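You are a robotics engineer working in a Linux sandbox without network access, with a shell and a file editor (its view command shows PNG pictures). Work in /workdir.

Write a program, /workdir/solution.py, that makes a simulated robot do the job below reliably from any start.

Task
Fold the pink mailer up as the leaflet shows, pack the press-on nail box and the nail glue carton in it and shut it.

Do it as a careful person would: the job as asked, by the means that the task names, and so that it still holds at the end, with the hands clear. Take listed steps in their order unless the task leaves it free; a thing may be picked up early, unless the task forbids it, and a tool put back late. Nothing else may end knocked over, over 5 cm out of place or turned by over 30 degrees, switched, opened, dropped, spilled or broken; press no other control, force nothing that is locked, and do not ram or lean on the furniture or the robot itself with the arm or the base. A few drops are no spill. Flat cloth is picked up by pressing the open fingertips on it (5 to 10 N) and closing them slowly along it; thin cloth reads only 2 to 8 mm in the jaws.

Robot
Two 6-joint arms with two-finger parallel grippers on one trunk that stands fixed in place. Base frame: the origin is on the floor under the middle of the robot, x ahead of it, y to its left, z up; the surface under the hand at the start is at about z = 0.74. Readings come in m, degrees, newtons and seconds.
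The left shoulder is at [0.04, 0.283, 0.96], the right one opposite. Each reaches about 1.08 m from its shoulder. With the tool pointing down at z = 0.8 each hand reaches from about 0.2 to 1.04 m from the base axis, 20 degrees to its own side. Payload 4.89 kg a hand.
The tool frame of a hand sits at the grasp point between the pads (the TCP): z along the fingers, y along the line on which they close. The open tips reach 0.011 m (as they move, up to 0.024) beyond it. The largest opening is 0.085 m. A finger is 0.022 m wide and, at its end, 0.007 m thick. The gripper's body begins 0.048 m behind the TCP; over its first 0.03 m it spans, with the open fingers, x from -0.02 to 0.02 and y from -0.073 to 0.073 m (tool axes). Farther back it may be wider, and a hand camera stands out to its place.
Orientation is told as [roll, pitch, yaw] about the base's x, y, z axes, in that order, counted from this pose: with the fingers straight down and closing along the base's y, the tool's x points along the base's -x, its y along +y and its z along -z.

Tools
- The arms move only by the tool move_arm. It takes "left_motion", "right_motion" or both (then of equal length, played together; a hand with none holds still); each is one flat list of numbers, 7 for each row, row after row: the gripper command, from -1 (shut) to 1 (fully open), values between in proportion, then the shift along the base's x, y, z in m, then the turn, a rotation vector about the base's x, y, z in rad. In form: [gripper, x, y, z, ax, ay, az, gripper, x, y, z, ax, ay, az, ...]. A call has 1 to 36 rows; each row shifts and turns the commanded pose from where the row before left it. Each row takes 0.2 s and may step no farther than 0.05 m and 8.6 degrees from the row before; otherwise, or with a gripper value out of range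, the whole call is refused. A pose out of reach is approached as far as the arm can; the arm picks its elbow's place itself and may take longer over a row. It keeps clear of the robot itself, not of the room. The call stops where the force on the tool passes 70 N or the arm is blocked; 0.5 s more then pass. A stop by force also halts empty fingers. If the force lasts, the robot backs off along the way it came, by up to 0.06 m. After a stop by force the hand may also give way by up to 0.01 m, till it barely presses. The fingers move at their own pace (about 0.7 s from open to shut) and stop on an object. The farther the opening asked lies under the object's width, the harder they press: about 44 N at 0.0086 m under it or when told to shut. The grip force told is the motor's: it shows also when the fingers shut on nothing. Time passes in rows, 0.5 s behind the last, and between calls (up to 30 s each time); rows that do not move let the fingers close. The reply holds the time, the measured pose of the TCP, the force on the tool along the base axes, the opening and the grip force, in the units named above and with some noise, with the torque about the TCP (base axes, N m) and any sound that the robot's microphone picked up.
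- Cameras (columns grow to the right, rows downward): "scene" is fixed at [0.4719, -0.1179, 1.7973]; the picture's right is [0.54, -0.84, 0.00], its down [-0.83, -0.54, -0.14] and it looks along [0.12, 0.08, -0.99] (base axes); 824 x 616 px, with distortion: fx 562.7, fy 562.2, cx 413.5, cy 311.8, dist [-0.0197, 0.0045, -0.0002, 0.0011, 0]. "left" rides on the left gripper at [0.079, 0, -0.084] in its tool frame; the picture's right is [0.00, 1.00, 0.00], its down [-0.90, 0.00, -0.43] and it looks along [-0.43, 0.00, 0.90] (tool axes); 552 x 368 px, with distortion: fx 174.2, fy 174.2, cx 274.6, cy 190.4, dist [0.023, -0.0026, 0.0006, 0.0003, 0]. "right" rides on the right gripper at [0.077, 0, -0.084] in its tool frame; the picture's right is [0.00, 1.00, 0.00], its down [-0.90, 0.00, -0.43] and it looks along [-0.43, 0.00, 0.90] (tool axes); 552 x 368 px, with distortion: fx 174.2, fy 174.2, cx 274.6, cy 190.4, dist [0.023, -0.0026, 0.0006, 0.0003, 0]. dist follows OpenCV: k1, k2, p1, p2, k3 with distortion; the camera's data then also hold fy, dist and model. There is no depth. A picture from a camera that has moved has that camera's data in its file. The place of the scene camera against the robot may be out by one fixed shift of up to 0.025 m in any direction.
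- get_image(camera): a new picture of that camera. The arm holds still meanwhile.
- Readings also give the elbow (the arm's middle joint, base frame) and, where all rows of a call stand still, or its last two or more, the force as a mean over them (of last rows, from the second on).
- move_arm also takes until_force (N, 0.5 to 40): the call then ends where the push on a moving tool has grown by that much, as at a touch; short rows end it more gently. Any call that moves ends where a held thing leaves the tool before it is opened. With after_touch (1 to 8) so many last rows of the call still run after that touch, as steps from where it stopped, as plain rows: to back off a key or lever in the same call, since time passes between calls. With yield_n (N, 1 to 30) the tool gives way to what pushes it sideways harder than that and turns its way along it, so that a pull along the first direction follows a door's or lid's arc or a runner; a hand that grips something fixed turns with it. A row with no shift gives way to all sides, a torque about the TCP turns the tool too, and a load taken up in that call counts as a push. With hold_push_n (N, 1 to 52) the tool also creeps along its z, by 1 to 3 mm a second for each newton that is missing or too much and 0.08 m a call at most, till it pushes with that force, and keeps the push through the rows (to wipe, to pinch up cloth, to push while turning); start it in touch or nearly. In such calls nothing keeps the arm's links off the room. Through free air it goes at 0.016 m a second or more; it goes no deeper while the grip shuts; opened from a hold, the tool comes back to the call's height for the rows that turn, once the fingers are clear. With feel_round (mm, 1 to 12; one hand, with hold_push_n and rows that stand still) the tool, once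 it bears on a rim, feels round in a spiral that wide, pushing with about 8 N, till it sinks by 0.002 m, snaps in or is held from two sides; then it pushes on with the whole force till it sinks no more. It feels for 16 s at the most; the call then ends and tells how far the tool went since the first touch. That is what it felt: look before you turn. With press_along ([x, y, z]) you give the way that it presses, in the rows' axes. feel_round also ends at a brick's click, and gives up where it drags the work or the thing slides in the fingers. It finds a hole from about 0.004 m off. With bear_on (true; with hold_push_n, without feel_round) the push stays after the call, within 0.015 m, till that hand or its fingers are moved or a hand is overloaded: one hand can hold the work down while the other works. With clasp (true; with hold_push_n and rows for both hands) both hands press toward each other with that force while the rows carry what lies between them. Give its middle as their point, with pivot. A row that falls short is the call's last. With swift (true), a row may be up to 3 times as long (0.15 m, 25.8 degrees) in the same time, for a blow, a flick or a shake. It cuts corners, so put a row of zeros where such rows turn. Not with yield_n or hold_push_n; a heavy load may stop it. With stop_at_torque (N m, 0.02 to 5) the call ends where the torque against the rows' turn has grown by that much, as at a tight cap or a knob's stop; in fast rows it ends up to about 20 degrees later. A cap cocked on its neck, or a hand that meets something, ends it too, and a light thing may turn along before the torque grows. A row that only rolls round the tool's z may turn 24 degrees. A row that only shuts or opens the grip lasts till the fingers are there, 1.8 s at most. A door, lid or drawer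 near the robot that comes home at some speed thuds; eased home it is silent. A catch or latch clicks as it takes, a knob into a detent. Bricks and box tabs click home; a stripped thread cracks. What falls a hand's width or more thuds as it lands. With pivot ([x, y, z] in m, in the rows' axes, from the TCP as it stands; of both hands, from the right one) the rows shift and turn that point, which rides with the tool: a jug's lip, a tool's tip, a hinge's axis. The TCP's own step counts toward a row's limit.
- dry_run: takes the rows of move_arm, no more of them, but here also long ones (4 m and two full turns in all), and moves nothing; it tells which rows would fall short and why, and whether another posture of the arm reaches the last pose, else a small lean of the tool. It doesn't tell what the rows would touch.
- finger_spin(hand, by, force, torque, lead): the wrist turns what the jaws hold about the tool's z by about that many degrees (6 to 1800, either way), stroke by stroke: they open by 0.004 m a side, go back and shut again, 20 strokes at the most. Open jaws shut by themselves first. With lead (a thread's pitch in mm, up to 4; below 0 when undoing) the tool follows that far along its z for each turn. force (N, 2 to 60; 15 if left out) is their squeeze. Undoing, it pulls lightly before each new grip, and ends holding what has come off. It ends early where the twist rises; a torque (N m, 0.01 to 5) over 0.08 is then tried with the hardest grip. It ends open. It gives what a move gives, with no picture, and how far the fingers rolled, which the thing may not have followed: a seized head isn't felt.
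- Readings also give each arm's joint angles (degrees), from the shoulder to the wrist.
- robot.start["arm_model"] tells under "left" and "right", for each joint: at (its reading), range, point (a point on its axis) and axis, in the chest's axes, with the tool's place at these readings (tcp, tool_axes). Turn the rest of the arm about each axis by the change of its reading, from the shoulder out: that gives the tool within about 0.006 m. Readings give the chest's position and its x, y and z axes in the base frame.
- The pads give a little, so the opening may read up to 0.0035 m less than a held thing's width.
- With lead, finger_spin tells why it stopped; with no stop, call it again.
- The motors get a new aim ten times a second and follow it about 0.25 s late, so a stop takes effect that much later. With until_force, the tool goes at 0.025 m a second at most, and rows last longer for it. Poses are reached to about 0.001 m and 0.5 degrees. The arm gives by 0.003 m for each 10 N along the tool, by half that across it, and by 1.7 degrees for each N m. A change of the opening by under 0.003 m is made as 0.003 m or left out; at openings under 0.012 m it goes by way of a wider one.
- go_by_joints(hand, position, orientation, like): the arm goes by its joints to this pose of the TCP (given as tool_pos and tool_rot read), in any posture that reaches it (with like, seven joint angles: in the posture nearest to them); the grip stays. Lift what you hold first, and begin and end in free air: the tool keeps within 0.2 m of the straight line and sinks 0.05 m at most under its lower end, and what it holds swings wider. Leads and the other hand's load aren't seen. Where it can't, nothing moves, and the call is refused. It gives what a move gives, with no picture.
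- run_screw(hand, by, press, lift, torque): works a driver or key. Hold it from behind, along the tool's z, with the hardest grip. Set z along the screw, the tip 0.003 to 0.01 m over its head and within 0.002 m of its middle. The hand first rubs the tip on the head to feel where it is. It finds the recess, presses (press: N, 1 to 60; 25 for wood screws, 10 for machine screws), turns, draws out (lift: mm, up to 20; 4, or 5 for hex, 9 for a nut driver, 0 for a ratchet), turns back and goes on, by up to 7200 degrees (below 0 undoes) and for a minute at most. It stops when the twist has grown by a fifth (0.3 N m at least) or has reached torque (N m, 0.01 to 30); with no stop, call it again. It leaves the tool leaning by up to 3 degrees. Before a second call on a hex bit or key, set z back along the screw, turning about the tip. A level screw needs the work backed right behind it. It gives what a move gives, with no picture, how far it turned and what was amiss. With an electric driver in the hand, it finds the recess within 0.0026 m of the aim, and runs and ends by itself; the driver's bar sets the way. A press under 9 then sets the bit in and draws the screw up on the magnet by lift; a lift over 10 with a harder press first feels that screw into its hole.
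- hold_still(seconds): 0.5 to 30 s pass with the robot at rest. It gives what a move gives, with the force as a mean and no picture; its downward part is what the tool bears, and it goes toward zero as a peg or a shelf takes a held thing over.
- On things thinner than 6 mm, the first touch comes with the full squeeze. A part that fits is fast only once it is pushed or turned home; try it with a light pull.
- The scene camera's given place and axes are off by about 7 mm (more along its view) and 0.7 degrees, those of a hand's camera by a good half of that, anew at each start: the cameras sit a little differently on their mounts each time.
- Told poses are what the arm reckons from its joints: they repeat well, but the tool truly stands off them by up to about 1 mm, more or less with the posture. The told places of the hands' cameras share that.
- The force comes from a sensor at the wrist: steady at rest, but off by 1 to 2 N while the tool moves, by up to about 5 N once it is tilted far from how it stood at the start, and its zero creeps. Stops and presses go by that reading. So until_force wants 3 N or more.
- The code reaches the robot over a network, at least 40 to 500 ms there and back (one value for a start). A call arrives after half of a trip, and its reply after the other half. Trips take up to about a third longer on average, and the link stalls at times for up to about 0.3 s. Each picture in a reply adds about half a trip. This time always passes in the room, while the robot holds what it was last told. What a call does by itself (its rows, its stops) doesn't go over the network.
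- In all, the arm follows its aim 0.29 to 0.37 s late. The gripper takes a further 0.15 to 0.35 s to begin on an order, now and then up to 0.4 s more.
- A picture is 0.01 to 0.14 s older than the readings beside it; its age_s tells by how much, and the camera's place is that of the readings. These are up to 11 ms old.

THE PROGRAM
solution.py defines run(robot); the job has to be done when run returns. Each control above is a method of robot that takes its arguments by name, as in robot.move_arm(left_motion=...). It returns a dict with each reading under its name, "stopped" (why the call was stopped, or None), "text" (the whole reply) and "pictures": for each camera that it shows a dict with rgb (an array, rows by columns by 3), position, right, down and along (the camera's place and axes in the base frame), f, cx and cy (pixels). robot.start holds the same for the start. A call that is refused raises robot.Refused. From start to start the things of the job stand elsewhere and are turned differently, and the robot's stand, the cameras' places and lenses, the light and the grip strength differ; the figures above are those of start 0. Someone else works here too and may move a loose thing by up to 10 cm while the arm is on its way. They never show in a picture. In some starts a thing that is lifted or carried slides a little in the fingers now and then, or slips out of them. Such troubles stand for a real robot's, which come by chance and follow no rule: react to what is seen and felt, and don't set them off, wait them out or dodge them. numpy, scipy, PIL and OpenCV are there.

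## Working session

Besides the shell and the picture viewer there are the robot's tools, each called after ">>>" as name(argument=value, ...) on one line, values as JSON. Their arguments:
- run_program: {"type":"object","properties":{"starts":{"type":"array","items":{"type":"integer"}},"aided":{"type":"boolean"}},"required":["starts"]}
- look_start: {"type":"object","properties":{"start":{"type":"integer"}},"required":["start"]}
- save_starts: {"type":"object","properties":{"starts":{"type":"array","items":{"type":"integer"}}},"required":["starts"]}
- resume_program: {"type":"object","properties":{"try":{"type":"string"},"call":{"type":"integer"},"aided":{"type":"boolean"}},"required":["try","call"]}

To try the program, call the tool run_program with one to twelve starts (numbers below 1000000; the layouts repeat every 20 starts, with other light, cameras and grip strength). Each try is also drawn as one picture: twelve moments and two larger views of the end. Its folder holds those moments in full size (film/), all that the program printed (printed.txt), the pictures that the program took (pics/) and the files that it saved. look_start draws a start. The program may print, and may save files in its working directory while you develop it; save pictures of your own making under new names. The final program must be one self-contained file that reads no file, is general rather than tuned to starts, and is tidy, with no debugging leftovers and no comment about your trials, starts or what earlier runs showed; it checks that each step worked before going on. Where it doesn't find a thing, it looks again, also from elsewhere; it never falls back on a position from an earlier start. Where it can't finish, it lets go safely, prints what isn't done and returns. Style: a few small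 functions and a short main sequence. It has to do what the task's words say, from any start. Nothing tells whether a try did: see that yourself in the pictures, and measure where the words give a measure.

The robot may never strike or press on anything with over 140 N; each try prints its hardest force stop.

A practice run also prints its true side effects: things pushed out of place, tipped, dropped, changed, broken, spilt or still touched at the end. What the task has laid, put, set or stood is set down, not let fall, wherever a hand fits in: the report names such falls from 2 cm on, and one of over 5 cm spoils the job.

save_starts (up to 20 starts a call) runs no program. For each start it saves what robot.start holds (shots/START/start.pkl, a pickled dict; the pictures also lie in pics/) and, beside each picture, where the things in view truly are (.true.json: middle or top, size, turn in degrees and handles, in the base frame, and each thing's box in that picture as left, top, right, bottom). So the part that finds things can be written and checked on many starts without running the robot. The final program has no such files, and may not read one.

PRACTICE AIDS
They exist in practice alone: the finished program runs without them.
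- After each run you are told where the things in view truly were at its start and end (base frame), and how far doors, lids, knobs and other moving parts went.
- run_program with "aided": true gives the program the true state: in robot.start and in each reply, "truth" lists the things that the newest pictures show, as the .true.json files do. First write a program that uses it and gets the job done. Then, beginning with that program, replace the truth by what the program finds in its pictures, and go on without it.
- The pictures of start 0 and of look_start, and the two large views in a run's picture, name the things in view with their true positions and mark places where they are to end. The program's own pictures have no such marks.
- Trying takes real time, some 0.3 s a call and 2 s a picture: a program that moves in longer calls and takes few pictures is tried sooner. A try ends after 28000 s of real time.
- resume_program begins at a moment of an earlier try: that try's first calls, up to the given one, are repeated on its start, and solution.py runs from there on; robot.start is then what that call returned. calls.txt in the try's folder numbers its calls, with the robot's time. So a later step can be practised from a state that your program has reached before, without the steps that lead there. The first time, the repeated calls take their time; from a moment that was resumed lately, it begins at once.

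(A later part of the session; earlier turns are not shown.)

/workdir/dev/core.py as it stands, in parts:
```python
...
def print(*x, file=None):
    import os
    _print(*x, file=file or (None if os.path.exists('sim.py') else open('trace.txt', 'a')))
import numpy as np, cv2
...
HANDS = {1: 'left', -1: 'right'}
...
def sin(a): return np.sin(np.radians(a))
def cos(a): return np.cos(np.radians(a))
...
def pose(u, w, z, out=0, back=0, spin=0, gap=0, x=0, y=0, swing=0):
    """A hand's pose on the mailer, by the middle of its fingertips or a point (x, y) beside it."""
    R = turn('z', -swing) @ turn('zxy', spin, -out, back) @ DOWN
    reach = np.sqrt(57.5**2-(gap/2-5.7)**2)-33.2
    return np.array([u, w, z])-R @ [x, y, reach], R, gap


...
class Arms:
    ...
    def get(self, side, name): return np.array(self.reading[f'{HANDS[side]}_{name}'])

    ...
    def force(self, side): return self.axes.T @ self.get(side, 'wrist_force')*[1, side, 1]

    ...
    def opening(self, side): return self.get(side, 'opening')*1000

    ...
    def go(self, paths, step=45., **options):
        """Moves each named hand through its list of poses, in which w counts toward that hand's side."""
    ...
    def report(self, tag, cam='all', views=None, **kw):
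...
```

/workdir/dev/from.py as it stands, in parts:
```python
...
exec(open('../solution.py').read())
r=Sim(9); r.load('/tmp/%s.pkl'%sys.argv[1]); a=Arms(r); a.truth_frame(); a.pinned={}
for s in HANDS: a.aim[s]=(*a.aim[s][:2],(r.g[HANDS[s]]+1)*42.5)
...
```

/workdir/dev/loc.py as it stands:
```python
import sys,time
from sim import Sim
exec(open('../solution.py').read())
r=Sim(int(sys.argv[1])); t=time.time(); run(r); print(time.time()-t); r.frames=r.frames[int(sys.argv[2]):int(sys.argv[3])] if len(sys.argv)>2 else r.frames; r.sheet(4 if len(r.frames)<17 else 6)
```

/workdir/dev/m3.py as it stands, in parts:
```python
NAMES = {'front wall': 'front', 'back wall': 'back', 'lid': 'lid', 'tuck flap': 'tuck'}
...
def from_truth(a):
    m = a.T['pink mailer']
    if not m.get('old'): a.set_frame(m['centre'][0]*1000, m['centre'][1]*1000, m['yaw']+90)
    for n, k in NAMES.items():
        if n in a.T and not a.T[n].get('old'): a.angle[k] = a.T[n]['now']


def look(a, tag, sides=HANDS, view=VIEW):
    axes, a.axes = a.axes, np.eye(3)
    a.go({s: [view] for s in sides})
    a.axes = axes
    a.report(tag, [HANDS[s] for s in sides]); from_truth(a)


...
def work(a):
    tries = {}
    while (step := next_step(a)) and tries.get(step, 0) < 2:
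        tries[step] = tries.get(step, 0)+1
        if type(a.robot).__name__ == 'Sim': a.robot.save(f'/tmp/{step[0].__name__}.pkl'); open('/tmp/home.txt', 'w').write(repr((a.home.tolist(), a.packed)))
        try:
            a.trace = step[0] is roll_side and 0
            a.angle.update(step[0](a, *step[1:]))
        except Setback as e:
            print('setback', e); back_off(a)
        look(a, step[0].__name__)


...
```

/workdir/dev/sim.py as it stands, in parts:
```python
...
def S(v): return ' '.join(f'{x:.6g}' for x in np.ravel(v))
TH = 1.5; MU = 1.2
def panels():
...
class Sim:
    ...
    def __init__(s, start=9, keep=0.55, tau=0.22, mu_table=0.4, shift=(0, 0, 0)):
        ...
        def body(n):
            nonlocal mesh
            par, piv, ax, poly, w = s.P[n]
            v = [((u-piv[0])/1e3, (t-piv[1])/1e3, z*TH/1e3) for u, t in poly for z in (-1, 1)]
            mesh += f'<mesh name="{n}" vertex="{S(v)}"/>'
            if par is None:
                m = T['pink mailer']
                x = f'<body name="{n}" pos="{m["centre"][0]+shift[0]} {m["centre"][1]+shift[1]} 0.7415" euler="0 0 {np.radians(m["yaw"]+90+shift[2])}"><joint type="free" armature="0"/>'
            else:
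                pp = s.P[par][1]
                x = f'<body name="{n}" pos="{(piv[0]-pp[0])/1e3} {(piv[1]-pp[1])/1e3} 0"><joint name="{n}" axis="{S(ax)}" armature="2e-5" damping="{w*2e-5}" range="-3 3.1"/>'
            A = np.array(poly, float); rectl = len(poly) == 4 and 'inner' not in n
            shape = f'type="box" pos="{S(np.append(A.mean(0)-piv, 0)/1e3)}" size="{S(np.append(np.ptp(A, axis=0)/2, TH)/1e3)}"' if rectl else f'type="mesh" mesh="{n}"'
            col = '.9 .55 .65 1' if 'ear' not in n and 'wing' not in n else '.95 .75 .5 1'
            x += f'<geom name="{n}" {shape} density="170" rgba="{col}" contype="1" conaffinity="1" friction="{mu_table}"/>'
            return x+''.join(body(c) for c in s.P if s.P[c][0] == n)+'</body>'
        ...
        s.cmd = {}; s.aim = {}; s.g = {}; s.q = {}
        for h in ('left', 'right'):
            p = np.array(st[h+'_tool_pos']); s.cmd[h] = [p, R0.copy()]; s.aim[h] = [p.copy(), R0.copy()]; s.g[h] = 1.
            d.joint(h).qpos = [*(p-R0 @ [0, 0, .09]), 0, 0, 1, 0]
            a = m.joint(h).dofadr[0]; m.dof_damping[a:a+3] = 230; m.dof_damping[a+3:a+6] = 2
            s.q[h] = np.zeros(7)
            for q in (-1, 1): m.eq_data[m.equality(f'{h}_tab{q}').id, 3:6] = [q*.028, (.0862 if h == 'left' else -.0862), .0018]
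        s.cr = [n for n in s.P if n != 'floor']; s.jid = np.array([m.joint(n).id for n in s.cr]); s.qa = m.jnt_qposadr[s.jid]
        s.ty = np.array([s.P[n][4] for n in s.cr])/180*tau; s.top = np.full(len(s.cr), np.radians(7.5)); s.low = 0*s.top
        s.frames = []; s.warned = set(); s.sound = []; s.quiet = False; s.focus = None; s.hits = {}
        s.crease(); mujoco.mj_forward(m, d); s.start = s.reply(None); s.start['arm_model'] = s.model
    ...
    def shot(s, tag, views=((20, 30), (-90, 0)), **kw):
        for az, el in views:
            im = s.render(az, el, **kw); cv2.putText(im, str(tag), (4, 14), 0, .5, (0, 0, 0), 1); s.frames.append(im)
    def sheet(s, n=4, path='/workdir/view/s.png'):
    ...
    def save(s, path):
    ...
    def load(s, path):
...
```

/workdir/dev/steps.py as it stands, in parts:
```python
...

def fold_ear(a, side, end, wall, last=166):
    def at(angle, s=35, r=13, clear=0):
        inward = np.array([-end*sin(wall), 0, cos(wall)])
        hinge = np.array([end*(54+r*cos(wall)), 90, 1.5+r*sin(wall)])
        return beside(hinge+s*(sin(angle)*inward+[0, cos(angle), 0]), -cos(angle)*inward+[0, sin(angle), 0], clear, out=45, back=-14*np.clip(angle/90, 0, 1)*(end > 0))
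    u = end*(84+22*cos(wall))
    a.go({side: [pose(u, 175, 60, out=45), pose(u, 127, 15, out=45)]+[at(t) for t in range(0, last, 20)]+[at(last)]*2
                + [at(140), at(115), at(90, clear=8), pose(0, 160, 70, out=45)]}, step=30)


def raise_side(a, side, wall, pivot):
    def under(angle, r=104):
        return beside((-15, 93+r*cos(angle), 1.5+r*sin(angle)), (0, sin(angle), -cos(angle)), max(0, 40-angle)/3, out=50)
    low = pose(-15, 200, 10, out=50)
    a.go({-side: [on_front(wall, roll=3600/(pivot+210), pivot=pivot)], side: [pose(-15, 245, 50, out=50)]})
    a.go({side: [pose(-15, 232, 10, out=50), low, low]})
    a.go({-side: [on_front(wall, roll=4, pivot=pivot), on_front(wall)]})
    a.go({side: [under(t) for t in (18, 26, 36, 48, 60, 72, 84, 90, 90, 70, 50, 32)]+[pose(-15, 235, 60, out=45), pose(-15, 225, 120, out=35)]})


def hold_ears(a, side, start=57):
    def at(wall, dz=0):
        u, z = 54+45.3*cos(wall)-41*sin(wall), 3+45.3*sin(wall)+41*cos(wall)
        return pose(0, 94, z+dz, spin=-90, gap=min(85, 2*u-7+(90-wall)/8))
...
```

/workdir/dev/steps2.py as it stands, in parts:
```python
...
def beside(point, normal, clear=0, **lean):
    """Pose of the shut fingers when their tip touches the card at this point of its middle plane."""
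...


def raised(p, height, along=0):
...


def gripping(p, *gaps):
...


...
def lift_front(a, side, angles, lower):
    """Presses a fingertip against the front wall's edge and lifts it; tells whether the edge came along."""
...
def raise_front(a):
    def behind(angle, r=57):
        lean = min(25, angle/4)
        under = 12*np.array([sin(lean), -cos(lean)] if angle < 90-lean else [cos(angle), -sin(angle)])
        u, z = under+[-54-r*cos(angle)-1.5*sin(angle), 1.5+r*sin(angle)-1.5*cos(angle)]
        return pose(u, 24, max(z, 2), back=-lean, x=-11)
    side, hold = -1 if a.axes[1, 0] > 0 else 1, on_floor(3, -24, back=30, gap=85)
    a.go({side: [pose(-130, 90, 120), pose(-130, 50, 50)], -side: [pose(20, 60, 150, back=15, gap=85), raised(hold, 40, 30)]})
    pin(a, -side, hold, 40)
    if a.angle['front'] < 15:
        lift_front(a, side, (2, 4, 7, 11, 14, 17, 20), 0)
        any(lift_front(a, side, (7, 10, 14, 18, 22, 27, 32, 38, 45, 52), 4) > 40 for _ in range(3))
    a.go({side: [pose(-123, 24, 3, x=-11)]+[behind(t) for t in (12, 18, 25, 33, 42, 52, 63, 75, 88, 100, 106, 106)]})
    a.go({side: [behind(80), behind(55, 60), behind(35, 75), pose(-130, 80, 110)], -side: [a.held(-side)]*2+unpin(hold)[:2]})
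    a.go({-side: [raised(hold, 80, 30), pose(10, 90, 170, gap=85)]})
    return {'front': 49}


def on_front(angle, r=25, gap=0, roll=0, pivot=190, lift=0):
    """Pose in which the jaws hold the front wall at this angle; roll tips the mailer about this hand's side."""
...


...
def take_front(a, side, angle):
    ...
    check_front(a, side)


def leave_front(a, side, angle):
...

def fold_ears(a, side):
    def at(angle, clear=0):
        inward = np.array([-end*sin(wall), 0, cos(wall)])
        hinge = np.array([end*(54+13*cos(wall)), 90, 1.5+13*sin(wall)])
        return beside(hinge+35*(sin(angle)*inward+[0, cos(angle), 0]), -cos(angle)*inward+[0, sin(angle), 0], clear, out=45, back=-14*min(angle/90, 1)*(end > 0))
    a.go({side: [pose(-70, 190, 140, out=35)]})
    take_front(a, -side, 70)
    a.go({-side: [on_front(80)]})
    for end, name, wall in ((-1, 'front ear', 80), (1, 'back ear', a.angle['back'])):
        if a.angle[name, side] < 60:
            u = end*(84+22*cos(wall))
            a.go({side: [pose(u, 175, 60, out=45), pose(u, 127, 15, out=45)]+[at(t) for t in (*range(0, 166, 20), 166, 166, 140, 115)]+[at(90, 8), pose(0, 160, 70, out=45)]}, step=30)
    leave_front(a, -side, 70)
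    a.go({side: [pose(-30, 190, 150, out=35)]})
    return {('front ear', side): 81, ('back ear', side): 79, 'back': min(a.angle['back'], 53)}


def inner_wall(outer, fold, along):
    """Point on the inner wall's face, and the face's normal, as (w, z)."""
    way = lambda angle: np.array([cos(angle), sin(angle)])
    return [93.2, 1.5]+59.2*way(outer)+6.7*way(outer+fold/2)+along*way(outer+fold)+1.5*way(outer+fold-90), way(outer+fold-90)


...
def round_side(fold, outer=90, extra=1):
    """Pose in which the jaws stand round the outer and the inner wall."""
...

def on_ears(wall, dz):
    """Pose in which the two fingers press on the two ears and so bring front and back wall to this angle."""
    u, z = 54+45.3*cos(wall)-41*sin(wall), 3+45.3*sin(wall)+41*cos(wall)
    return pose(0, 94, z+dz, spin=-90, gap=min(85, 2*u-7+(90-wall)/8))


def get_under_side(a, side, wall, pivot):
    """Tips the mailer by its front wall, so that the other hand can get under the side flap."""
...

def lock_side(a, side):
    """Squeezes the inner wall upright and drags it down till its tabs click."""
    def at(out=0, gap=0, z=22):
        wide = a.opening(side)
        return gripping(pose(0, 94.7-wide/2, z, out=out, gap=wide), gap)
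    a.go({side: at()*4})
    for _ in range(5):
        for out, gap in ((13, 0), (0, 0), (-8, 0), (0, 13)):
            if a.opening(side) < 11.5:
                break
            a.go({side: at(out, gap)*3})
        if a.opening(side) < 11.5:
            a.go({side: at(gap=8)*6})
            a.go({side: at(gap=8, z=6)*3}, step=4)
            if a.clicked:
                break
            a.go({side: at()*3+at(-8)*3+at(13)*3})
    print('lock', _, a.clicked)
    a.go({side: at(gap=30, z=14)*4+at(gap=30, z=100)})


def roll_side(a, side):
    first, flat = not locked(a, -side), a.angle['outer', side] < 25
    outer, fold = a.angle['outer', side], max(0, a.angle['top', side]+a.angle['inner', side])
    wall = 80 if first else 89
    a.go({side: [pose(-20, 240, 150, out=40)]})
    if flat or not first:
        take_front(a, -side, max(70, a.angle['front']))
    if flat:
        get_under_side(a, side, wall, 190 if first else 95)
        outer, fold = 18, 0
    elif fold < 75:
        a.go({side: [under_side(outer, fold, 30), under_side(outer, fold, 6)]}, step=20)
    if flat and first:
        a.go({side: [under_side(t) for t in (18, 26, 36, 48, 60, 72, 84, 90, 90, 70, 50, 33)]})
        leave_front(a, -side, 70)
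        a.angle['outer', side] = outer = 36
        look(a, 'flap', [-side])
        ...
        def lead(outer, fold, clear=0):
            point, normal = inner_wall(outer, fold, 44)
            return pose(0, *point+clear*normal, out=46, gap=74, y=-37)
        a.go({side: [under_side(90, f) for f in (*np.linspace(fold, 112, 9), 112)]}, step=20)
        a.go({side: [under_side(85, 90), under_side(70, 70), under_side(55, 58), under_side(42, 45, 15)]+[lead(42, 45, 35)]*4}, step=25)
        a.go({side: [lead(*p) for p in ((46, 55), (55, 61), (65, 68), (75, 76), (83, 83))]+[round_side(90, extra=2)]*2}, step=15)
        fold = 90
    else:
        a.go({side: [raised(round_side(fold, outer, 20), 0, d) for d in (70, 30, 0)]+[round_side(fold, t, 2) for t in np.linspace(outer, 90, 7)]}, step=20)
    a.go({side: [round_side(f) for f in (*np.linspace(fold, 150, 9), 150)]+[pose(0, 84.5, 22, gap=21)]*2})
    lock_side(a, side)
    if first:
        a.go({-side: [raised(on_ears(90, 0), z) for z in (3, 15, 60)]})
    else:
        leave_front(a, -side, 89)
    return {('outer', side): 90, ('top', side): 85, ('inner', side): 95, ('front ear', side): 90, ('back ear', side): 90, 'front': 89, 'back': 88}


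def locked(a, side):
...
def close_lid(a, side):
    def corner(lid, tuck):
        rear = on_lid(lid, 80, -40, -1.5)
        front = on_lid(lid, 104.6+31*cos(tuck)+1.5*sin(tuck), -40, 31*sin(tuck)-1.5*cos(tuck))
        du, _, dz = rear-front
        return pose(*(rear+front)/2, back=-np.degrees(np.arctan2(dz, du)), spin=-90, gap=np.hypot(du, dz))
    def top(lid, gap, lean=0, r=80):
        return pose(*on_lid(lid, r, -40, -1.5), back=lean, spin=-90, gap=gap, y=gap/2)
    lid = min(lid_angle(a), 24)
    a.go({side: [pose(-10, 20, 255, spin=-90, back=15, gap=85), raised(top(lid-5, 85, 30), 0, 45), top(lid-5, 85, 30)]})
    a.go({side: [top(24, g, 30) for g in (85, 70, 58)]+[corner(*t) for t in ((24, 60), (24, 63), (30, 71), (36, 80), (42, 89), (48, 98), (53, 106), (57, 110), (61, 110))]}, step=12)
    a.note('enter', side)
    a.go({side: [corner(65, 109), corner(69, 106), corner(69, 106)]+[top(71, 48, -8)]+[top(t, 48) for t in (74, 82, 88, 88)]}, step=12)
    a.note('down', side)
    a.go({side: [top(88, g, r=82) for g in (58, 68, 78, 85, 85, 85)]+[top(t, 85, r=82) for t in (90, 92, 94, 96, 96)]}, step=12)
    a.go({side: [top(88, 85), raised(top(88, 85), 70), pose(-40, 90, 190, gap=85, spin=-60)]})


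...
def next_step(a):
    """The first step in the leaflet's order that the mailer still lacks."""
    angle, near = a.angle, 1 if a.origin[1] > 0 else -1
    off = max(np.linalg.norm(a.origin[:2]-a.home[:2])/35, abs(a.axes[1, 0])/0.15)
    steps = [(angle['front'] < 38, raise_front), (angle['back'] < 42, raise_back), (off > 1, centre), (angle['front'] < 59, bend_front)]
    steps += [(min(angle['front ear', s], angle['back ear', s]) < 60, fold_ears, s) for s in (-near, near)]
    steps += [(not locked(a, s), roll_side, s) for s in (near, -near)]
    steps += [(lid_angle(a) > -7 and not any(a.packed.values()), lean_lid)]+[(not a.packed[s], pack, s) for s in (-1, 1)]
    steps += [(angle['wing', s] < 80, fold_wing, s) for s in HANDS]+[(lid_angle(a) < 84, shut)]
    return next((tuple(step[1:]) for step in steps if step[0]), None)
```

```bash
cd /workdir/dev; cp steps2.py steps_old3.py; python3 - <<'E'
s=open('steps2.py').read()
def sub(a,b):
    global s
    assert s.count(a)==1,(s.count(a),a); s=s.replace(a,b)
i,j=s.index('def fold_ears'),s.index('def inner_wall')
s=s[:i]+'''def fold_ear(a, side, end, wall, last=166):
    """Pushes the front (end -1) or the back ear in, far enough for it to spring back to about square."""
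    def at(angle, clear=0):
        inward = np.array([-end*sin(wall), 0, cos(wall)])
        hinge = np.array([end*(54+13*cos(wall)), 90, 1.5+13*sin(wall)])
        return beside(hinge+35*(sin(angle)*inward+[0, cos(angle), 0]), -cos(angle)*inward+[0, sin(angle), 0], clear, out=45, back=-wall/4.5*min(angle/90, 1)*(end > 0))
    first = max(0, a.angle['front ear' if end < 0 else 'back ear', side]-20)
    u = end*(84+22*cos(wall)) if first < 20 else at(first, 8)[0][0]
    a.go({side: [pose(u, 175, 60, out=45), pose(u, 127, 15, out=45)]+[at(t) for t in (*np.arange(first, last, 20), last, last, 140, 115)]+[at(90, 8), pose(0, 160, 70, out=45)]}, step=30)


def fold_ears(a, side):
    a.go({side: [pose(-70, 190, 140, out=35)]})
    take_front(a, -side, max(70, a.angle['front']))
    a.go({-side: [on_front(80)]})
    fold_ear(a, side, -1, 80)
    fold_ear(a, side, 1, a.angle['back'])
    leave_front(a, -side, 70)
    a.go({side: [pose(-30, 190, 150, out=35)]})
    return {('front ear', side): 81, ('back ear', side): 79, 'back': min(a.angle['back'], 53)}


'''+s[j:]
i,j=s.index('def lock_side'),s.index('def roll_side')
s=s[:i]+'''def lock_side(a, side):
    """Squeezes the inner wall upright and drags it down, with an ever firmer grip, till its tabs click."""
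    def at(out=0, gap=0, z=22):
        return gripping(pose(0, 94.7-wide/2, z, out=out, gap=wide), gap)
    for out, gap in ((0, 0),)+((13, 0), (0, 0), (-8, 0), (0, 13))*5:
        wide = a.opening(side)
        if wide < 11.5 or a.clicked:
            break
        a.go({side: at(out, gap)*4})
    wide = 9.6
    for gap, z in ((6, 22), (4, 32), (2, 32), (0, 32)):
        if a.clicked or not 8 < a.opening(side) < 14:
            break
        a.go({side: at(gap=gap, z=z)*6})
        a.go({side: at(gap=gap, z=z-17-(6-gap)*2)*3}, step=4)
        if not a.clicked:
            a.go({side: at(z=14, gap=gap)+at(z=14, gap=13)*4+at(z=32, gap=13)})
    print('lock', gap, a.clicked)
    a.go({side: at(gap=30, z=16)*4+at(gap=30, z=100)})


'''+s[j:]
sub('''    if flat:
        get_under_side(''','''    if flat and not first:
        for end in (-1, 1):
            fold_ear(a, side, end, 89, 174)
    if flat:
        get_under_side(''')
sub('''        a.go({side: [raised(round_side(fold, outer, 20), 0, d) for d in (70, 30, 0)]+[round_side(fold, t, 2) for t in np.linspace(outer, 90, 7)]}, step=20)
''','''        a.go({side: [raised(pose(0, 128, 22, out=40, gap=85, y=42.5), 0, d) for d in (70, 30, 0, 0)]+[pose(0, 96, 22, out=40, gap=85, y=42.5), round_side(fold, extra=8)]}, step=15)
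''')
sub('''raised(top(lid-5, 85, 30), 0, 45), top(lid-5, 85, 30)]})
    a.go({side: [top(24, g, 30) for g in (85, 70, 58)]+[corner(*t) for t in ((24, 60), (24, 63), (30, 71),''','''raised(top(lid-5, 52, 30), 0, 45)]})
    a.go({side: [top(lid-5, 52, 30)]+[corner(*t) for t in ((24, 60), (24, 63), (30, 71),''')
sub("spin=-90, back=15, gap=85), raised(top","spin=-90, back=15, gap=52), raised(top")
sub('''    if a.angle['front'] < 15:
        lift_front(a, side, (2, 4, 7, 11, 14, 17, 20), 0)
        any(lift_front(a, side, (7, 10, 14, 18, 22, 27, 32, 38, 45, 52), 4) > 40 for _ in range(3))
''','''    if a.angle['front'] < 5:
        lift_front(a, side, (2, 4, 7, 11, 14, 17, 20, 22), 0)
    if a.angle['front'] < 13:
        any(lift_front(a, side, (7, 10, 14, 18, 22, 27, 32, 38, 42), 4) > 40 for _ in range(2))
''')
sub("(min(angle['front ear', s], angle['back ear', s]) < 60, fold_ears, s)","(min(angle['front ear', s], angle['back ear', s]) < 66 and angle['outer', s] < 25 and not locked(a, -s), fold_ears, s)")
open('steps2.py','w').write(s)
s=open('sim.py').read()
s=s.replace("s.top = np.full(len(s.cr), np.radians(7.5))","s.ty = s.ty*[HARD if 'top' in n else 1 for n in s.cr]; s.top = np.full(len(s.cr), np.radians(7.5))").replace("TH = 1.5; MU = 1.2","import os\nTH = 1.5; MU = float(os.environ.get('MU', 1.2)); HARD = float(os.environ.get('HARD', 1))")
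open('sim.py','w').write(s)
E
cat core.py steps2.py m3.py > ../solution.py; time python3 loc.py 18 2>&1 | cut -c1-200
```

```text
survey t2  [0,0,0]o84 [0,0,0]o84 -46,-39 y32|
calib t5  [0,0,0]o84 [0,0,0]o84 0,0 y32|
flat t8  [0,0,0]o84 [0,0,0]o84 0,0 y32|
lift 0.0 7 15 15 15 15 15 15 15 15
lift 0.0 8 16 15 15 15 15 15 15 14 14
raise_front t66  [0,0,0]o84 [0,0,0]o84 1,-0 y32| FW52
tip t81  [0,0,0]o4 [0,0,0]o0 -0,-1 y-24 tilt13|
hooked t87  [0,0,0]o84 [0,0,0]o0 1,3 y-23 tilt5|
raise_back t108  [0,0,0]o84 [0,0,0]o84 -0,1 y-21| BW63
centre t119  [0,0,0]o84 [0,0,0]o84 1,-0 y-0|
bend_front t136  [0,0,0]o84 [0,0,0]o84 1,-0 y-0| FW67
fold_ears t160  [0,0,0]o84 [0,0,0]o84 1,-0 y-0| LFE85 LBE82
fold_ears t184  [0,0,0]o84 [0,0,0]o84 1,0 y-0| RFE85 RBE81
flap t202  [0,0,0]o84 [0,0,0]o0 1,0 y0| ROW41
   [sim 209.0] contact left_cpla / lid 0.5 N
   [sim 221.0] contact left lid wing / left_cpla 0.4 N
   [sim 223.0] right tabs click
lock 6 True
roll_side t230  CLICK [0,0,0]o84 [0,0,0]o84 4,8 y-3| FW88 BW88 RFE90 RBE90 ROW89 RWT90 RIW89
   [sim 238.9] contact left front ear / left_knkb 3.3 N
   [sim 266.2] left tabs click
lock 6 True
roll_side t274  CLICK [0,0,0]o84 [0,0,0]o84 0,-0 y-3| LFE90 LBE90 LOW89 LWT93 LIW86
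   [sim 280.6] contact right_knkb / tuck flap 1.1 N
lean_lid t288  [0,0,0]o84 [0,0,0]o84 1,0 y-3| L-12
good t290  [0,0,0]o84 [0,0,0]o84 0,0 y-3|
grip 40.4
pack t307  [0,0,0]o84 [0,0,0]o84 0,0 y-3|
good t309  [0,0,0]o84 [0,0,0]o84 0,0 y-3|
grip 54.199999999999996
pack t328  [0,0,0]o84 [0,0,0]o84 1,0 y-3|
fold_wing t345  [0,0,0]o84 [0,0,0]o84 1,-0 y-3| LLW94
fold_wing t362  [0,0,0]o84 [0,0,0]o84 1,1 y-3| RLW94
   [sim 366.3] left wrist near singular [ -4.  33.   0. 127. 131.  14.  60.]
   [sim 381.3] right arm near trunk
tuck t387  [0,0,23]o84 [0,0,0]o84 0,-0 y-3| L7 TF55
enter t394  [0,0,23]o84 [-6,0,4]o34 0,0 y-3| L64 TF104
down t397  [0,0,23]o84 [1,0,2]o47 0,0 y-3| L89 TF90
shut t408  [0,0,0]o84 [0,0,0]o84 0,0 y-3| L94 TF85
108.55266904830933
real	1m49.465s
user	1m48.877s
sys	0m0.171s
```

```bash
cd /workdir/dev; python3 - <<'E'
s=open('steps2.py').read()
s=s.replace("back=-wall/4.5*min(angle/90, 1)*(end > 0))","back=lean*min(angle/90, 1))").replace("    first = max(0, a.angle['front ear'","    lean = -wall/4.5 if end > 0 else (wall-80)*1.6\n    first = max(0, a.angle['front ear'")
open('steps2.py','w').write(s)
s=open('m3.py').read()
s=s.replace("a.robot.save(f'/tmp/{step[0].__name__}.pkl')","a.robot.save(f'/tmp/{step[0].__name__}{\"\".join(map(str, step[1:]))}.pkl')")
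open('m3.py','w').write(s)
E
cat > st.py <<'E'
import sys,time
from sim import Sim
exec(open('../solution.py').read())
r=Sim(int(os.environ.get('START',18)) if (os:=__import__('os')) else 0); r.load('/tmp/%s.pkl'%sys.argv[1]); a=Arms(r); a.angle={k:0. for k in NAMES.values()}; from_truth(a)
a.home=np.array(eval(open('/tmp/home.txt').read())[0]); a.packed={1:False,-1:False}
for s in HANDS: a.aim[s]=(*a.aim[s][:2],(r.g[HANDS[s]]+1)*42.5)
def shots(tag, views=((20,30),(-90,0)), **k): r.shot(tag, views, **k); a.report(tag); r.frames=r.frames[:-2]
try: exec(sys.argv[2])
finally:
    if r.frames: r.sheet(4 if len(r.frames)<17 else 6)
E
cat core.py steps2.py m3.py > ../solution.py; (HARD=1.6 MU=0.65 python3 loc.py 18 2>&1 | cut -c1-200 | tail -32)
```

```text
survey t2  [0,0,0]o84 [0,0,0]o84 -46,-39 y32|
calib t5  [0,0,0]o84 [0,0,0]o84 0,0 y32|
flat t8  [0,0,0]o84 [0,0,0]o84 0,0 y32|
lift 0.0 7 15 15 15 15 15 15 15 15
lift 0.0 8 16 15 15 15 15 15 15 14 14
raise_front t66  [0,0,0]o84 [0,0,0]o84 1,-0 y32| FW52
tip t81  [0,0,0]o4 [0,0,0]o0 0,-1 y-24 tilt13|
hooked t87  [0,0,0]o84 [0,0,0]o0 2,3 y-23 tilt5|
raise_back t108  [0,0,0]o84 [0,0,0]o84 0,-0 y-23| BW63
centre t119  [0,0,0]o84 [0,0,0]o84 0,-0 y-0|
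bend_front t136  [0,0,0]o84 [0,0,0]o84 0,-0 y-0| FW67
fold_ears t160  [0,0,0]o84 [0,0,0]o84 1,-0 y-0| LFE85 LBE81
fold_ears t184  [0,0,0]o84 [0,0,0]o84 1,0 y-0| RFE85 RBE81
flap t202  [0,0,0]o84 [0,0,0]o0 1,0 y0| ROW41
   [sim 209.2] contact left_cpla / lid 0.8 N
lock 6 False
roll_side t230  [0,0,0]o84 [0,0,0]o84 -6,14 y1| BW54 RFE112 RBE121 ROW46 RWT9 RIW83
   [sim 243.9] contact right inner wall / right_knka 4.1 N
   [sim 260.0] contact right inner wall / right_knkb 0.5 N
lock 0 False
roll_side t287  [0,0,0]o84 [0,0,0]o84 -7,75 y-2 tilt1| BW45 ROW-3 RWT23 RIW44
centre t298  [0,0,0]o84 [0,0,0]o84 -1,0 y-0 tilt1|
78.72214102745056
```

```bash
cd /workdir/dev; python3 - <<'E'
s=open('sim.py').read()
s=s.replace('range="-3 3.1"/>\'','range="-3 {1.73 if "top" in n else 2.09 if "inner" in n else 1.9 if "tuck" in n else 3.1}"/>\'')
open('sim.py','w').write(s)
E
grep -c '1.73' sim.py; cat > /tmp/c1.py <<'E'
look(a,'x'); 
a.angle.update(roll_side(a,-1)); look(a,'one'); shots('one')
E
HARD=1.5 MU=0.65 python3 st.py roll_side-1 "$(cat /tmp/c1.py)" 2>&1 | cut -c1-200; ls /tmp/*.pkl
```

```text
1
x t231  [0,0,0]o84 [0,0,0]o84 0,0 y1| FW68 BW54 LFE85 LBE81 RFE112 RBE121 ROW46 RWT9 RIW83
   [sim 237.9] contact left_cpla / lid 0.4 N
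   [sim 244.9] contact right inner wall / right_knka 4.2 N
   [sim 246.8] contact right inner wall / right_palm 7.4 N
   [sim 267.4] contact right inner wall / right_knkb 0.3 N
lock 0 False
one t288  [0,0,0]o84 [0,0,0]o84 -4,72 y0| BW48 ROW6 RIW44
one t288  [0,0,0]o84 [0,0,0]o84 0,0 y0|
/tmp/bend_front.pkl
/tmp/centre.pkl
/tmp/fold_ears-1.pkl
/tmp/fold_ears.pkl
/tmp/fold_ears1.pkl
/tmp/fold_wing.pkl
/tmp/lean_lid.pkl
/tmp/pack.pkl
/tmp/packed.pkl
/tmp/raise_back.pkl
/tmp/raise_front.pkl
/tmp/roll_side-1.pkl
/tmp/roll_side.pkl
/tmp/shut.pkl
/tmp/side.pkl
/tmp/tray.pkl
/tmp/wings.pkl
```

```bash
cd /workdir/dev; rm /tmp/*.pkl; sed -i "s/if type(a.robot).__name__ == 'Sim': a.robot.save/if type(a.robot).__name__ == 'Sim' and tries[step] == 1: a.robot.save/" m3.py; cat core.py steps2.py m3.py > ../solution.py; (HARD=1.3 MU=0.65 python3 loc.py 18 2>&1 | cut -c1-200 | tail -n +14)
```

```text
flap t202  [0,0,0]o84 [0,0,0]o0 1,1 y0| ROW41
   [sim 209.2] contact left_cpla / lid 1.4 N
lock 6 False
roll_side t230  [0,0,0]o84 [0,0,0]o84 -7,13 y1| BW52 RFE117 RBE121 ROW46 RWT31 RIW66
   [sim 243.7] contact right inner wall / right_knka 13.1 N
   [sim 253.7] contact right inner wall / right_palm 16.3 N
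   [sim 266.4] contact right inner wall / right_knkb 0.4 N
lock 0 False
roll_side t293  [0,0,0]o84 [0,0,0]o84 -4,72 y0| BW44 ROW8 RWT9 RIW44
centre t304  [0,0,0]o84 [0,0,0]o84 0,0 y0|
78.91370987892151
```

```bash
cd /workdir/dev; cat > /tmp/c1.py <<'E'
go=a.go
def g(*x,**k):
    go(*x,**k); r.shot('%d'%sys._getframe(1).f_lineno, ((0,0),), span=.3, at=(0,-70,70)); print(sys._getframe(1).f_lineno, [round(float(np.degrees(r.d.joint('right '+n).qpos[0]))) for n in ('outer wall','wall top','inner wall','front ear','back ear')], a.opening(-1), a.force(-1).round(), a.force(1).round())
a.go=g
a.angle.update(roll_side(a,-1))
E
HARD=1.3 MU=0.65 python3 st.py roll_side-1 "$(cat /tmp/c1.py)" 2>&1 | cut -c1-200
```

```text
396 [0, 0, 0, 85, 81] 0 [ 0.  0. -0.] [0. 0. 0.]
248 [0, 0, 0, 85, 81] 0 [ 0. -0.  0.] [-0. -0.  0.]
362 [0, 0, 0, 85, 81] 0 [ 0.  0. -0.] [ 0. -0.  0.]
364 [0, 0, 0, 85, 81] 0 [ 0. -0.  0.] [ 0. -0. -0.]
365 [11, 5, 6, 85, 81] 0 [-1.  1. -1.] [1. 1. 2.]
408 [41, 0, 0, 85, 81] 0 [ 0.  0. -0.] [-0.  1.  3.]
253 [41, 0, 0, 85, 81] 0 [ 0. -0.  0.] [0. 0. 0.]
564 [41, 0, 0, 85, 81] 0 [ 0. -0.  0.] [0. 0. 0.]
flap t202  [0,0,0]o84 [0,0,0]o0 1,1 y0| FW68 BW63 LFE85 LBE81 RFE85 RBE81 ROW41
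413 [41, 0, 0, 85, 81] 0 [ 0. -0.  0.] [0. 0. 4.]
415 [84, 4, 4, 88, 88] 0 [-0.  1.  0.] [0. 0. 4.]
   [sim 209.3] contact left_cpla / lid 0.8 N
417 [84, 4, 4, 89, 89] 0 [-0.  1.  0.] [1. 0. 7.]
423 [86, 8, 115, 89, 89] 0 [-0.  0.  7.] [0. 0. 6.]
424 [45, 0, 59, 85, 81] 73.0 [ 0. -0.  0.] [0. 0. 6.]
425 [74, 6, 99, 88, 87] 68.4 [0. 1. 2.] [0. 0. 6.]
429 [73, 0, 114, 88, 91] 41.2 [ 0. -1. 28.] [1. 0. 3.]
379 [87, 1, 114, 140, 136] 39.0 [ -0. -28.  80.] [0. 0. 0.]
379 [81, 1, 115, 122, 133] 39.199999999999996 [  0. -18.  73.] [0. 0. 0.]
379 [88, 1, 114, 145, 137] 39.1 [ -0. -30.  76.] [0. 0. 0.]
379 [90, 2, 114, 145, 138] 39.300000000000004 [ -1. -32.  81.] [0. 0. 0.]
379 [89, 15, 130, 89, 152] 35.8 [0. 3. 8.] [ 0. -0.  0.]
   [sim 231.7] contact left front ear / left_cplb 0.7 N
   [sim 231.7] contact left front ear / left_folb 2.1 N
   [sim 231.9] contact left back ear / left_cpla 0.6 N
   [sim 231.9] contact right inner wall / right_knka 9.2 N
379 [74, 59, 125, 96, 122] 6.6 [-0. -0.  0.] [0. 0. 0.]
lock 6 False
389 [51, 53, 122, 110, 122] 28.400000000000002 [ 0. -0. -0.] [-0. -0.  0.]
432 [52, 53, 122, 111, 122] 28.400000000000002 [ 0. -0. -0.] [0. 0. 0.]
```

View /workdir/view/s.png

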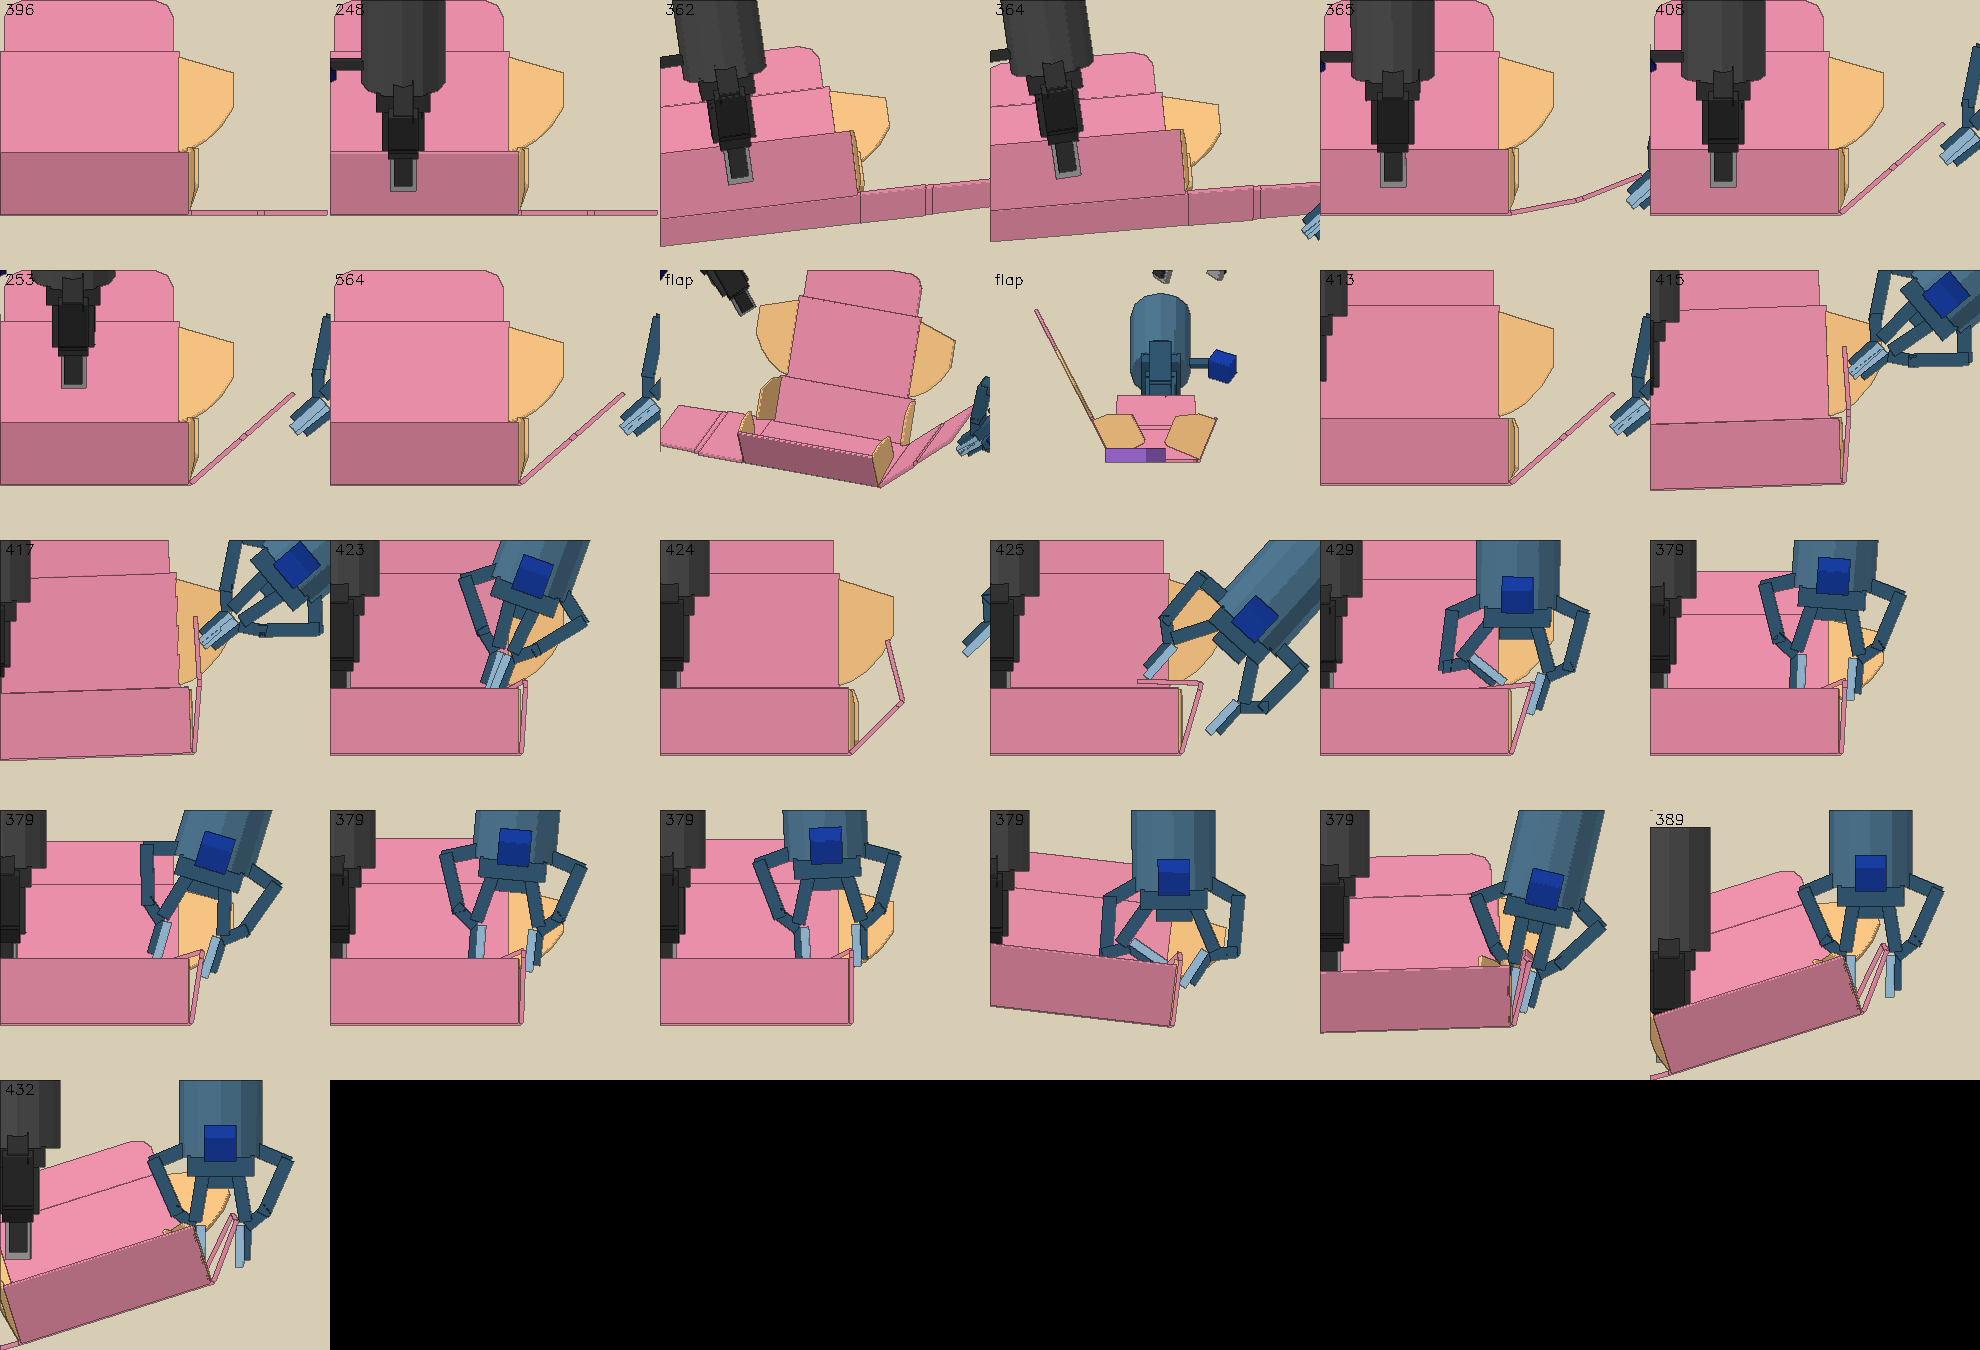

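```bash
cd /workdir/dev; cat > /tmp/c1.py <<'E'
good=lock_side
def lock_side(a, side):
    a.go({side: [pose(0, 84.5, 22, gap=30)]*4+[pose(0, 84.5, 100, gap=30)]})
a.angle.update(roll_side(a,-1)); look(a,'failed'); r.save('/tmp/unlocked.pkl')
E
cat > /tmp/c2.py <<'E'
go=a.go
def g(*x,**k):
    go(*x,**k); print(sys._getframe(1).f_lineno, [round(float(np.degrees(r.d.joint('right '+n).qpos[0]))) for n in ('outer wall','wall top','inner wall','front ear','back ear')], round(a.opening(-1),1), a.force(-1).round(), a.force(1).round())
a.go=g
a.angle.update(roll_side(a,-1)); look(a,'again')
E
HARD=1.08 MU=0.65 python3 st.py roll_side-1 "$(cat /tmp/c1.py)" 2>&1 | cut -c1-200;  HARD=1.08 MU=0.65 python3 st.py unlocked "$(cat /tmp/c2.py)" 2>&1 | cut -c1-200
```

```text
flap t202  [0,0,0]o84 [0,0,0]o0 1,1 y0| FW68 BW63 LFE85 LBE81 RFE85 RBE81 ROW41
   [sim 209.3] contact left_cpla / lid 1.3 N
failed t228  [0,0,0]o84 [0,0,0]o84 -7,37 y3| LFE80 LBE74 LOW6 ROW45 RWT51 RIW39
396 [45, 51, 39, 85, 81] 0 [-0.  0. -0.] [0. 0. 0.]
413 [45, 51, 39, 85, 81] 0 [ 0. -0.  0.] [0. 0. 4.]
   [sim 235.6] contact left_cpla / lid 0.5 N
417 [45, 51, 39, 85, 83] 0 [ 0. -0.  0.] [1. 0. 7.]
428 [56, 51, 39, 85, 83] 74.8 [-0.  2. -0.] [0. 0. 6.]
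   [sim 242.2] contact right inner wall / right_knka 2.7 N
429 [58, 45, 70, 85, 97] 36.4 [-2. -1.  0.] [3. 0. 5.]
   [sim 244.5] contact right inner wall / right_knkb 17.9 N
   [sim 245.8] contact right inner wall / right_palm 1.0 N
379 [59, -35, 124, 85, 81] 54.5 [-3.  2. -0.] [ 3. -0.  5.]
379 [44, -25, 120, 85, 81] 55.5 [ 0. -0. -0.] [0. 0. 0.]
379 [49, -18, 122, 85, 81] 55.9 [ 0. -0. -0.] [0. 0. 0.]
379 [52, -14, 122, 85, 81] 55.9 [ 0. -0. -0.] [0. 0. 0.]
379 [39, -1, 109, 85, 81] 36.0 [ 0. -0. -0.] [0. 0. 0.]
379 [33, 43, 13, 85, 81] 13.2 [-0. -3. 10.] [0. 0. 0.]
379 [35, 53, 14, 85, 81] 14.5 [-0. -6. 16.] [0. 0. 0.]
379 [35, 61, 15, 85, 81] 15.6 [-0. -3. 18.] [0. 0. 0.]
379 [29, 59, 16, 85, 81] 15.1 [-0.  3.  8.] [0. 0. 0.]
379 [30, 46, 10, 85, 81] 10.2 [-0.  4. 11.] [0. 0. 0.]
384 [28, 60, 12, 85, 81] 11.4 [-0.  1. 11.] [0. 0. 0.]
385 [2, 61, 25, 85, 81] 6.1 [-0.  0.  1.] [0. 0. 0.]
387 [17, 43, 23, 85, 81] 10.9 [-0.  0. -0.] [0. 0. 0.]
384 [16, 45, 27, 85, 81] 4.0 [ 0. -0.  0.] [0. 0. 0.]
385 [0, 48, 40, 85, 81] 3.9 [-0.  1.  5.] [0. 0. 0.]
387 [15, 43, 23, 85, 81] 10.9 [-0.  0. -0.] [0. 0. 0.]
384 [14, 46, 28, 85, 81] 3.8 [-0.  0.  0.] [0. 0. 0.]
385 [0, 23, 66, 85, 81] 3.8 [ 0.  4. 17.] [0. 0. 0.]
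387 [13, 34, 36, 85, 81] 10.9 [-0.  0. -0.] [0. 0. 0.]
384 [13, 36, 39, 85, 81] 3.6 [-0.  0.  0.] [0. 0. 0.]
385 [0, 0, 89, 85, 81] 3.6 [ 0.  4. 28.] [0. 0. 0.]
387 [14, 13, 50, 85, 81] 10.9 [ 0. -0. -0.] [0. 0. 0.]
lock 0 False
389 [8, 9, 45, 85, 81] 28.2 [ 0. -0.  0.] [0. 0. 0.]
432 [8, 9, 45, 85, 81] 28.2 [ 0. -0.  0.] [0. 0. 0.]
564 [8, 9, 45, 85, 81] 84.2 [ 0. -0.  0.] [-0.  0.  0.]
again t292  [0,0,0]o84 [0,0,0]o84 -3,71 y2| FW68 BW59 LFE80 LBE74 LOW6 RFE85 RBE81 ROW8 RWT9 RIW44
```

```bash
cd /workdir/dev; python3 - <<'E'
s=open('steps2.py').read()
def sub(a,b):
    global s
    assert s.count(a)==1,(s.count(a),a); s=s.replace(a,b)
sub('''        a.go({side: [raised(pose(0, 128, 22, out=40, gap=85, y=42.5), 0, d) for d in (70, 30, 0, 0)]+[pose(0, 96, 22, out=40, gap=85, y=42.5), round_side(fold, extra=8)]}, step=15)
''','''        a.go({side: [raised(astride(40), 0, 70), astride(40)]+[astride(t) for t in (40, 50, 62, 75, 90, 90)]+[round_side(100, extra=4)]*2}, step=15)
        fold = 100
''')
sub('''def on_ears(''','''def astride(outer):
    """Pose in which the lower of the open fingers bears on the outer wall near its top."""
    return pose(0, 93.2+48*cos(outer)+2, 48*sin(outer), out=40, gap=85, y=42.5)


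def on_ears(''')
sub('''    a.go({side: at(gap=30, z=16)*4+at(gap=30, z=100)})
''','''    if a.clicked:
        a.go({side: at(gap=30, z=16)*4+at(gap=30, z=100)})
    else:
        a.go({side: at(gap=22)*3+[round_side(f, extra=4) for f in (150, 125, 100)]+[astride(t) for t in (90, 65, 40)]+[raised(astride(40), 0, 70)]}, step=20)
''')
open('steps2.py','w').write(s)
E
cat core.py steps2.py m3.py > ../solution.py
cat > /tmp/c1.py <<'E'
def lock_side(a, side):
    a.go({side: [pose(0, 84.5, 22, gap=22)]*3+[round_side(f, extra=4) for f in (150, 125, 100)]+[astride(t) for t in (90, 65, 40)]+[raised(astride(40), 0, 70)]}, step=20)
a.angle.update(roll_side(a,-1)); look(a,'failed'); r.save('/tmp/unlocked.pkl')
E
HARD=1.0 MU=0.65 python3 st.py roll_side-1 "$(cat /tmp/c1.py)" 2>&1 | cut -c1-200;  HARD=1.0 MU=0.65 python3 st.py unlocked "$(cat /tmp/c2.py)" 2>&1 | cut -c1-200
```

```text
flap t202  [0,0,0]o84 [0,0,0]o0 1,1 y0| FW68 BW63 LFE85 LBE81 RFE85 RBE81 ROW41
   [sim 209.3] contact left_cpla / lid 1.0 N
failed t231  [0,0,0]o84 [0,0,0]o84 -2,5 y0| ROW45 RWT51 RIW36
404 [45, 51, 36, 85, 81] 0 [-0.  0. -0.] [0. 0. 0.]
421 [45, 51, 36, 85, 81] 0 [ 0. -0.  0.] [0. 0. 4.]
   [sim 238.2] contact left_cpla / lid 0.4 N
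425 [45, 51, 36, 86, 83] 0 [ 0. -0.  0.] [ 1. -0.  7.]
436 [46, 51, 36, 85, 81] 64.7 [ 0. -0.  0.] [1. 0. 3.]
   [sim 244.8] contact right inner wall / right_knka 2.1 N
438 [55, 23, 93, 86, 93] 36.1 [-1. -2. -0.] [3. 0. 6.]
384 [32, 57, 14, 85, 81] 14.7 [-0.  7. 16.] [0. 0. 0.]
384 [29, 47, 11, 85, 81] 10.9 [-0. -3.  8.] [0. 0. 0.]
389 [28, 60, 12, 85, 81] 12.2 [-0. -3.  9.] [0. 0. 0.]
390 [2, 62, 24, 85, 81] 6.0 [-0.  0.  1.] [0. 0. 0.]
   [sim 255.7] contact right inner wall / right_knkb 0.3 N
392 [17, 43, 22, 85, 81] 10.9 [-0.  0. -0.] [0. 0. 0.]
389 [16, 46, 26, 85, 81] 4.0 [ 0. -0.  0.] [0. 0. 0.]
390 [0, 49, 40, 85, 81] 3.9 [-0.  1.  6.] [0. 0. 0.]
392 [15, 43, 23, 85, 81] 10.9 [-0.  0. -0.] [0. 0. 0.]
389 [14, 47, 28, 85, 81] 3.8 [-0.  0.  0.] [0. 0. 0.]
390 [0, 21, 68, 85, 81] 3.8 [-0.  5. 17.] [0. 0. 0.]
392 [13, 32, 37, 85, 81] 10.9 [-0.  0. -0.] [0. 0. 0.]
389 [13, 35, 41, 85, 81] 3.6 [-0.  0.  0.] [0. 0. 0.]
390 [0, 0, 89, 85, 81] 3.6 [ 0.  4. 28.] [0. 0. 0.]
392 [15, 13, 49, 85, 81] 10.9 [ 0. -0. -0.] [0. 0. 0.]
lock 0 False
397 [8, 9, 45, 85, 81] 84.2 [ 0. -0.  0.] [0. 0. 0.]
441 [8, 9, 45, 85, 81] 84.2 [ 0. -0.  0.] [0. 0. 0.]
573 [8, 9, 45, 85, 81] 84.2 [-0. -0.  0.] [-0.  0.  0.]
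again t285  [0,0,0]o84 [0,0,0]o84 -2,71 y0| FW68 BW59 LFE85 LBE81 RFE85 RBE81 ROW8 RWT9 RIW44
```

```bash
cd /workdir/dev; cat > /tmp/c3.py <<'E'
side=-1
a.go({side: [pose(-20, 240, 150, out=40)]})
a.go({-side: [on_ears(57, 70), on_ears(57, 8)]+[on_ears(t, -2) for t in range(57, 82, 3)]})
a.go({-side: [on_ears(t, dz) for t, dz in ((84, -2), (87, -2), (90, -2), (90, -5), (90, -7), (90, -7))]})
for p in [raised(astride(40), 0, 70), astride(40)]+[astride(t) for t in (62, 75, 90)]+[round_side(100, extra=4)]:
    a.go({side:[p]*2}, step=15); r.shot('', ((0,0),), span=.3, at=(0,-70,70), size=(250,200)); print(r.d.body('floor').xpos.round(3), a.force(side).round())
r.frames=r.frames; r.sheet(6); r.frames=[]
E
HARD=1.0 MU=0.65 python3 st.py unlocked "$(cat /tmp/c3.py)" 2>&1 | cut -c1-200
```

```text
   [sim 238.2] contact left_cpla / lid 0.4 N
[ 0.491 -0.062  0.741] [ 0. -0.  0.]
[ 0.491 -0.062  0.741] [ 0. -0.  0.]
[ 0.491 -0.062  0.742] [-0.  1. -0.]
[ 0.491 -0.062  0.742] [0. 2. 0.]
[ 0.491 -0.062  0.742] [-0.  3.  0.]
[ 0.487 -0.039  0.741] [-0.  0.  0.]
```

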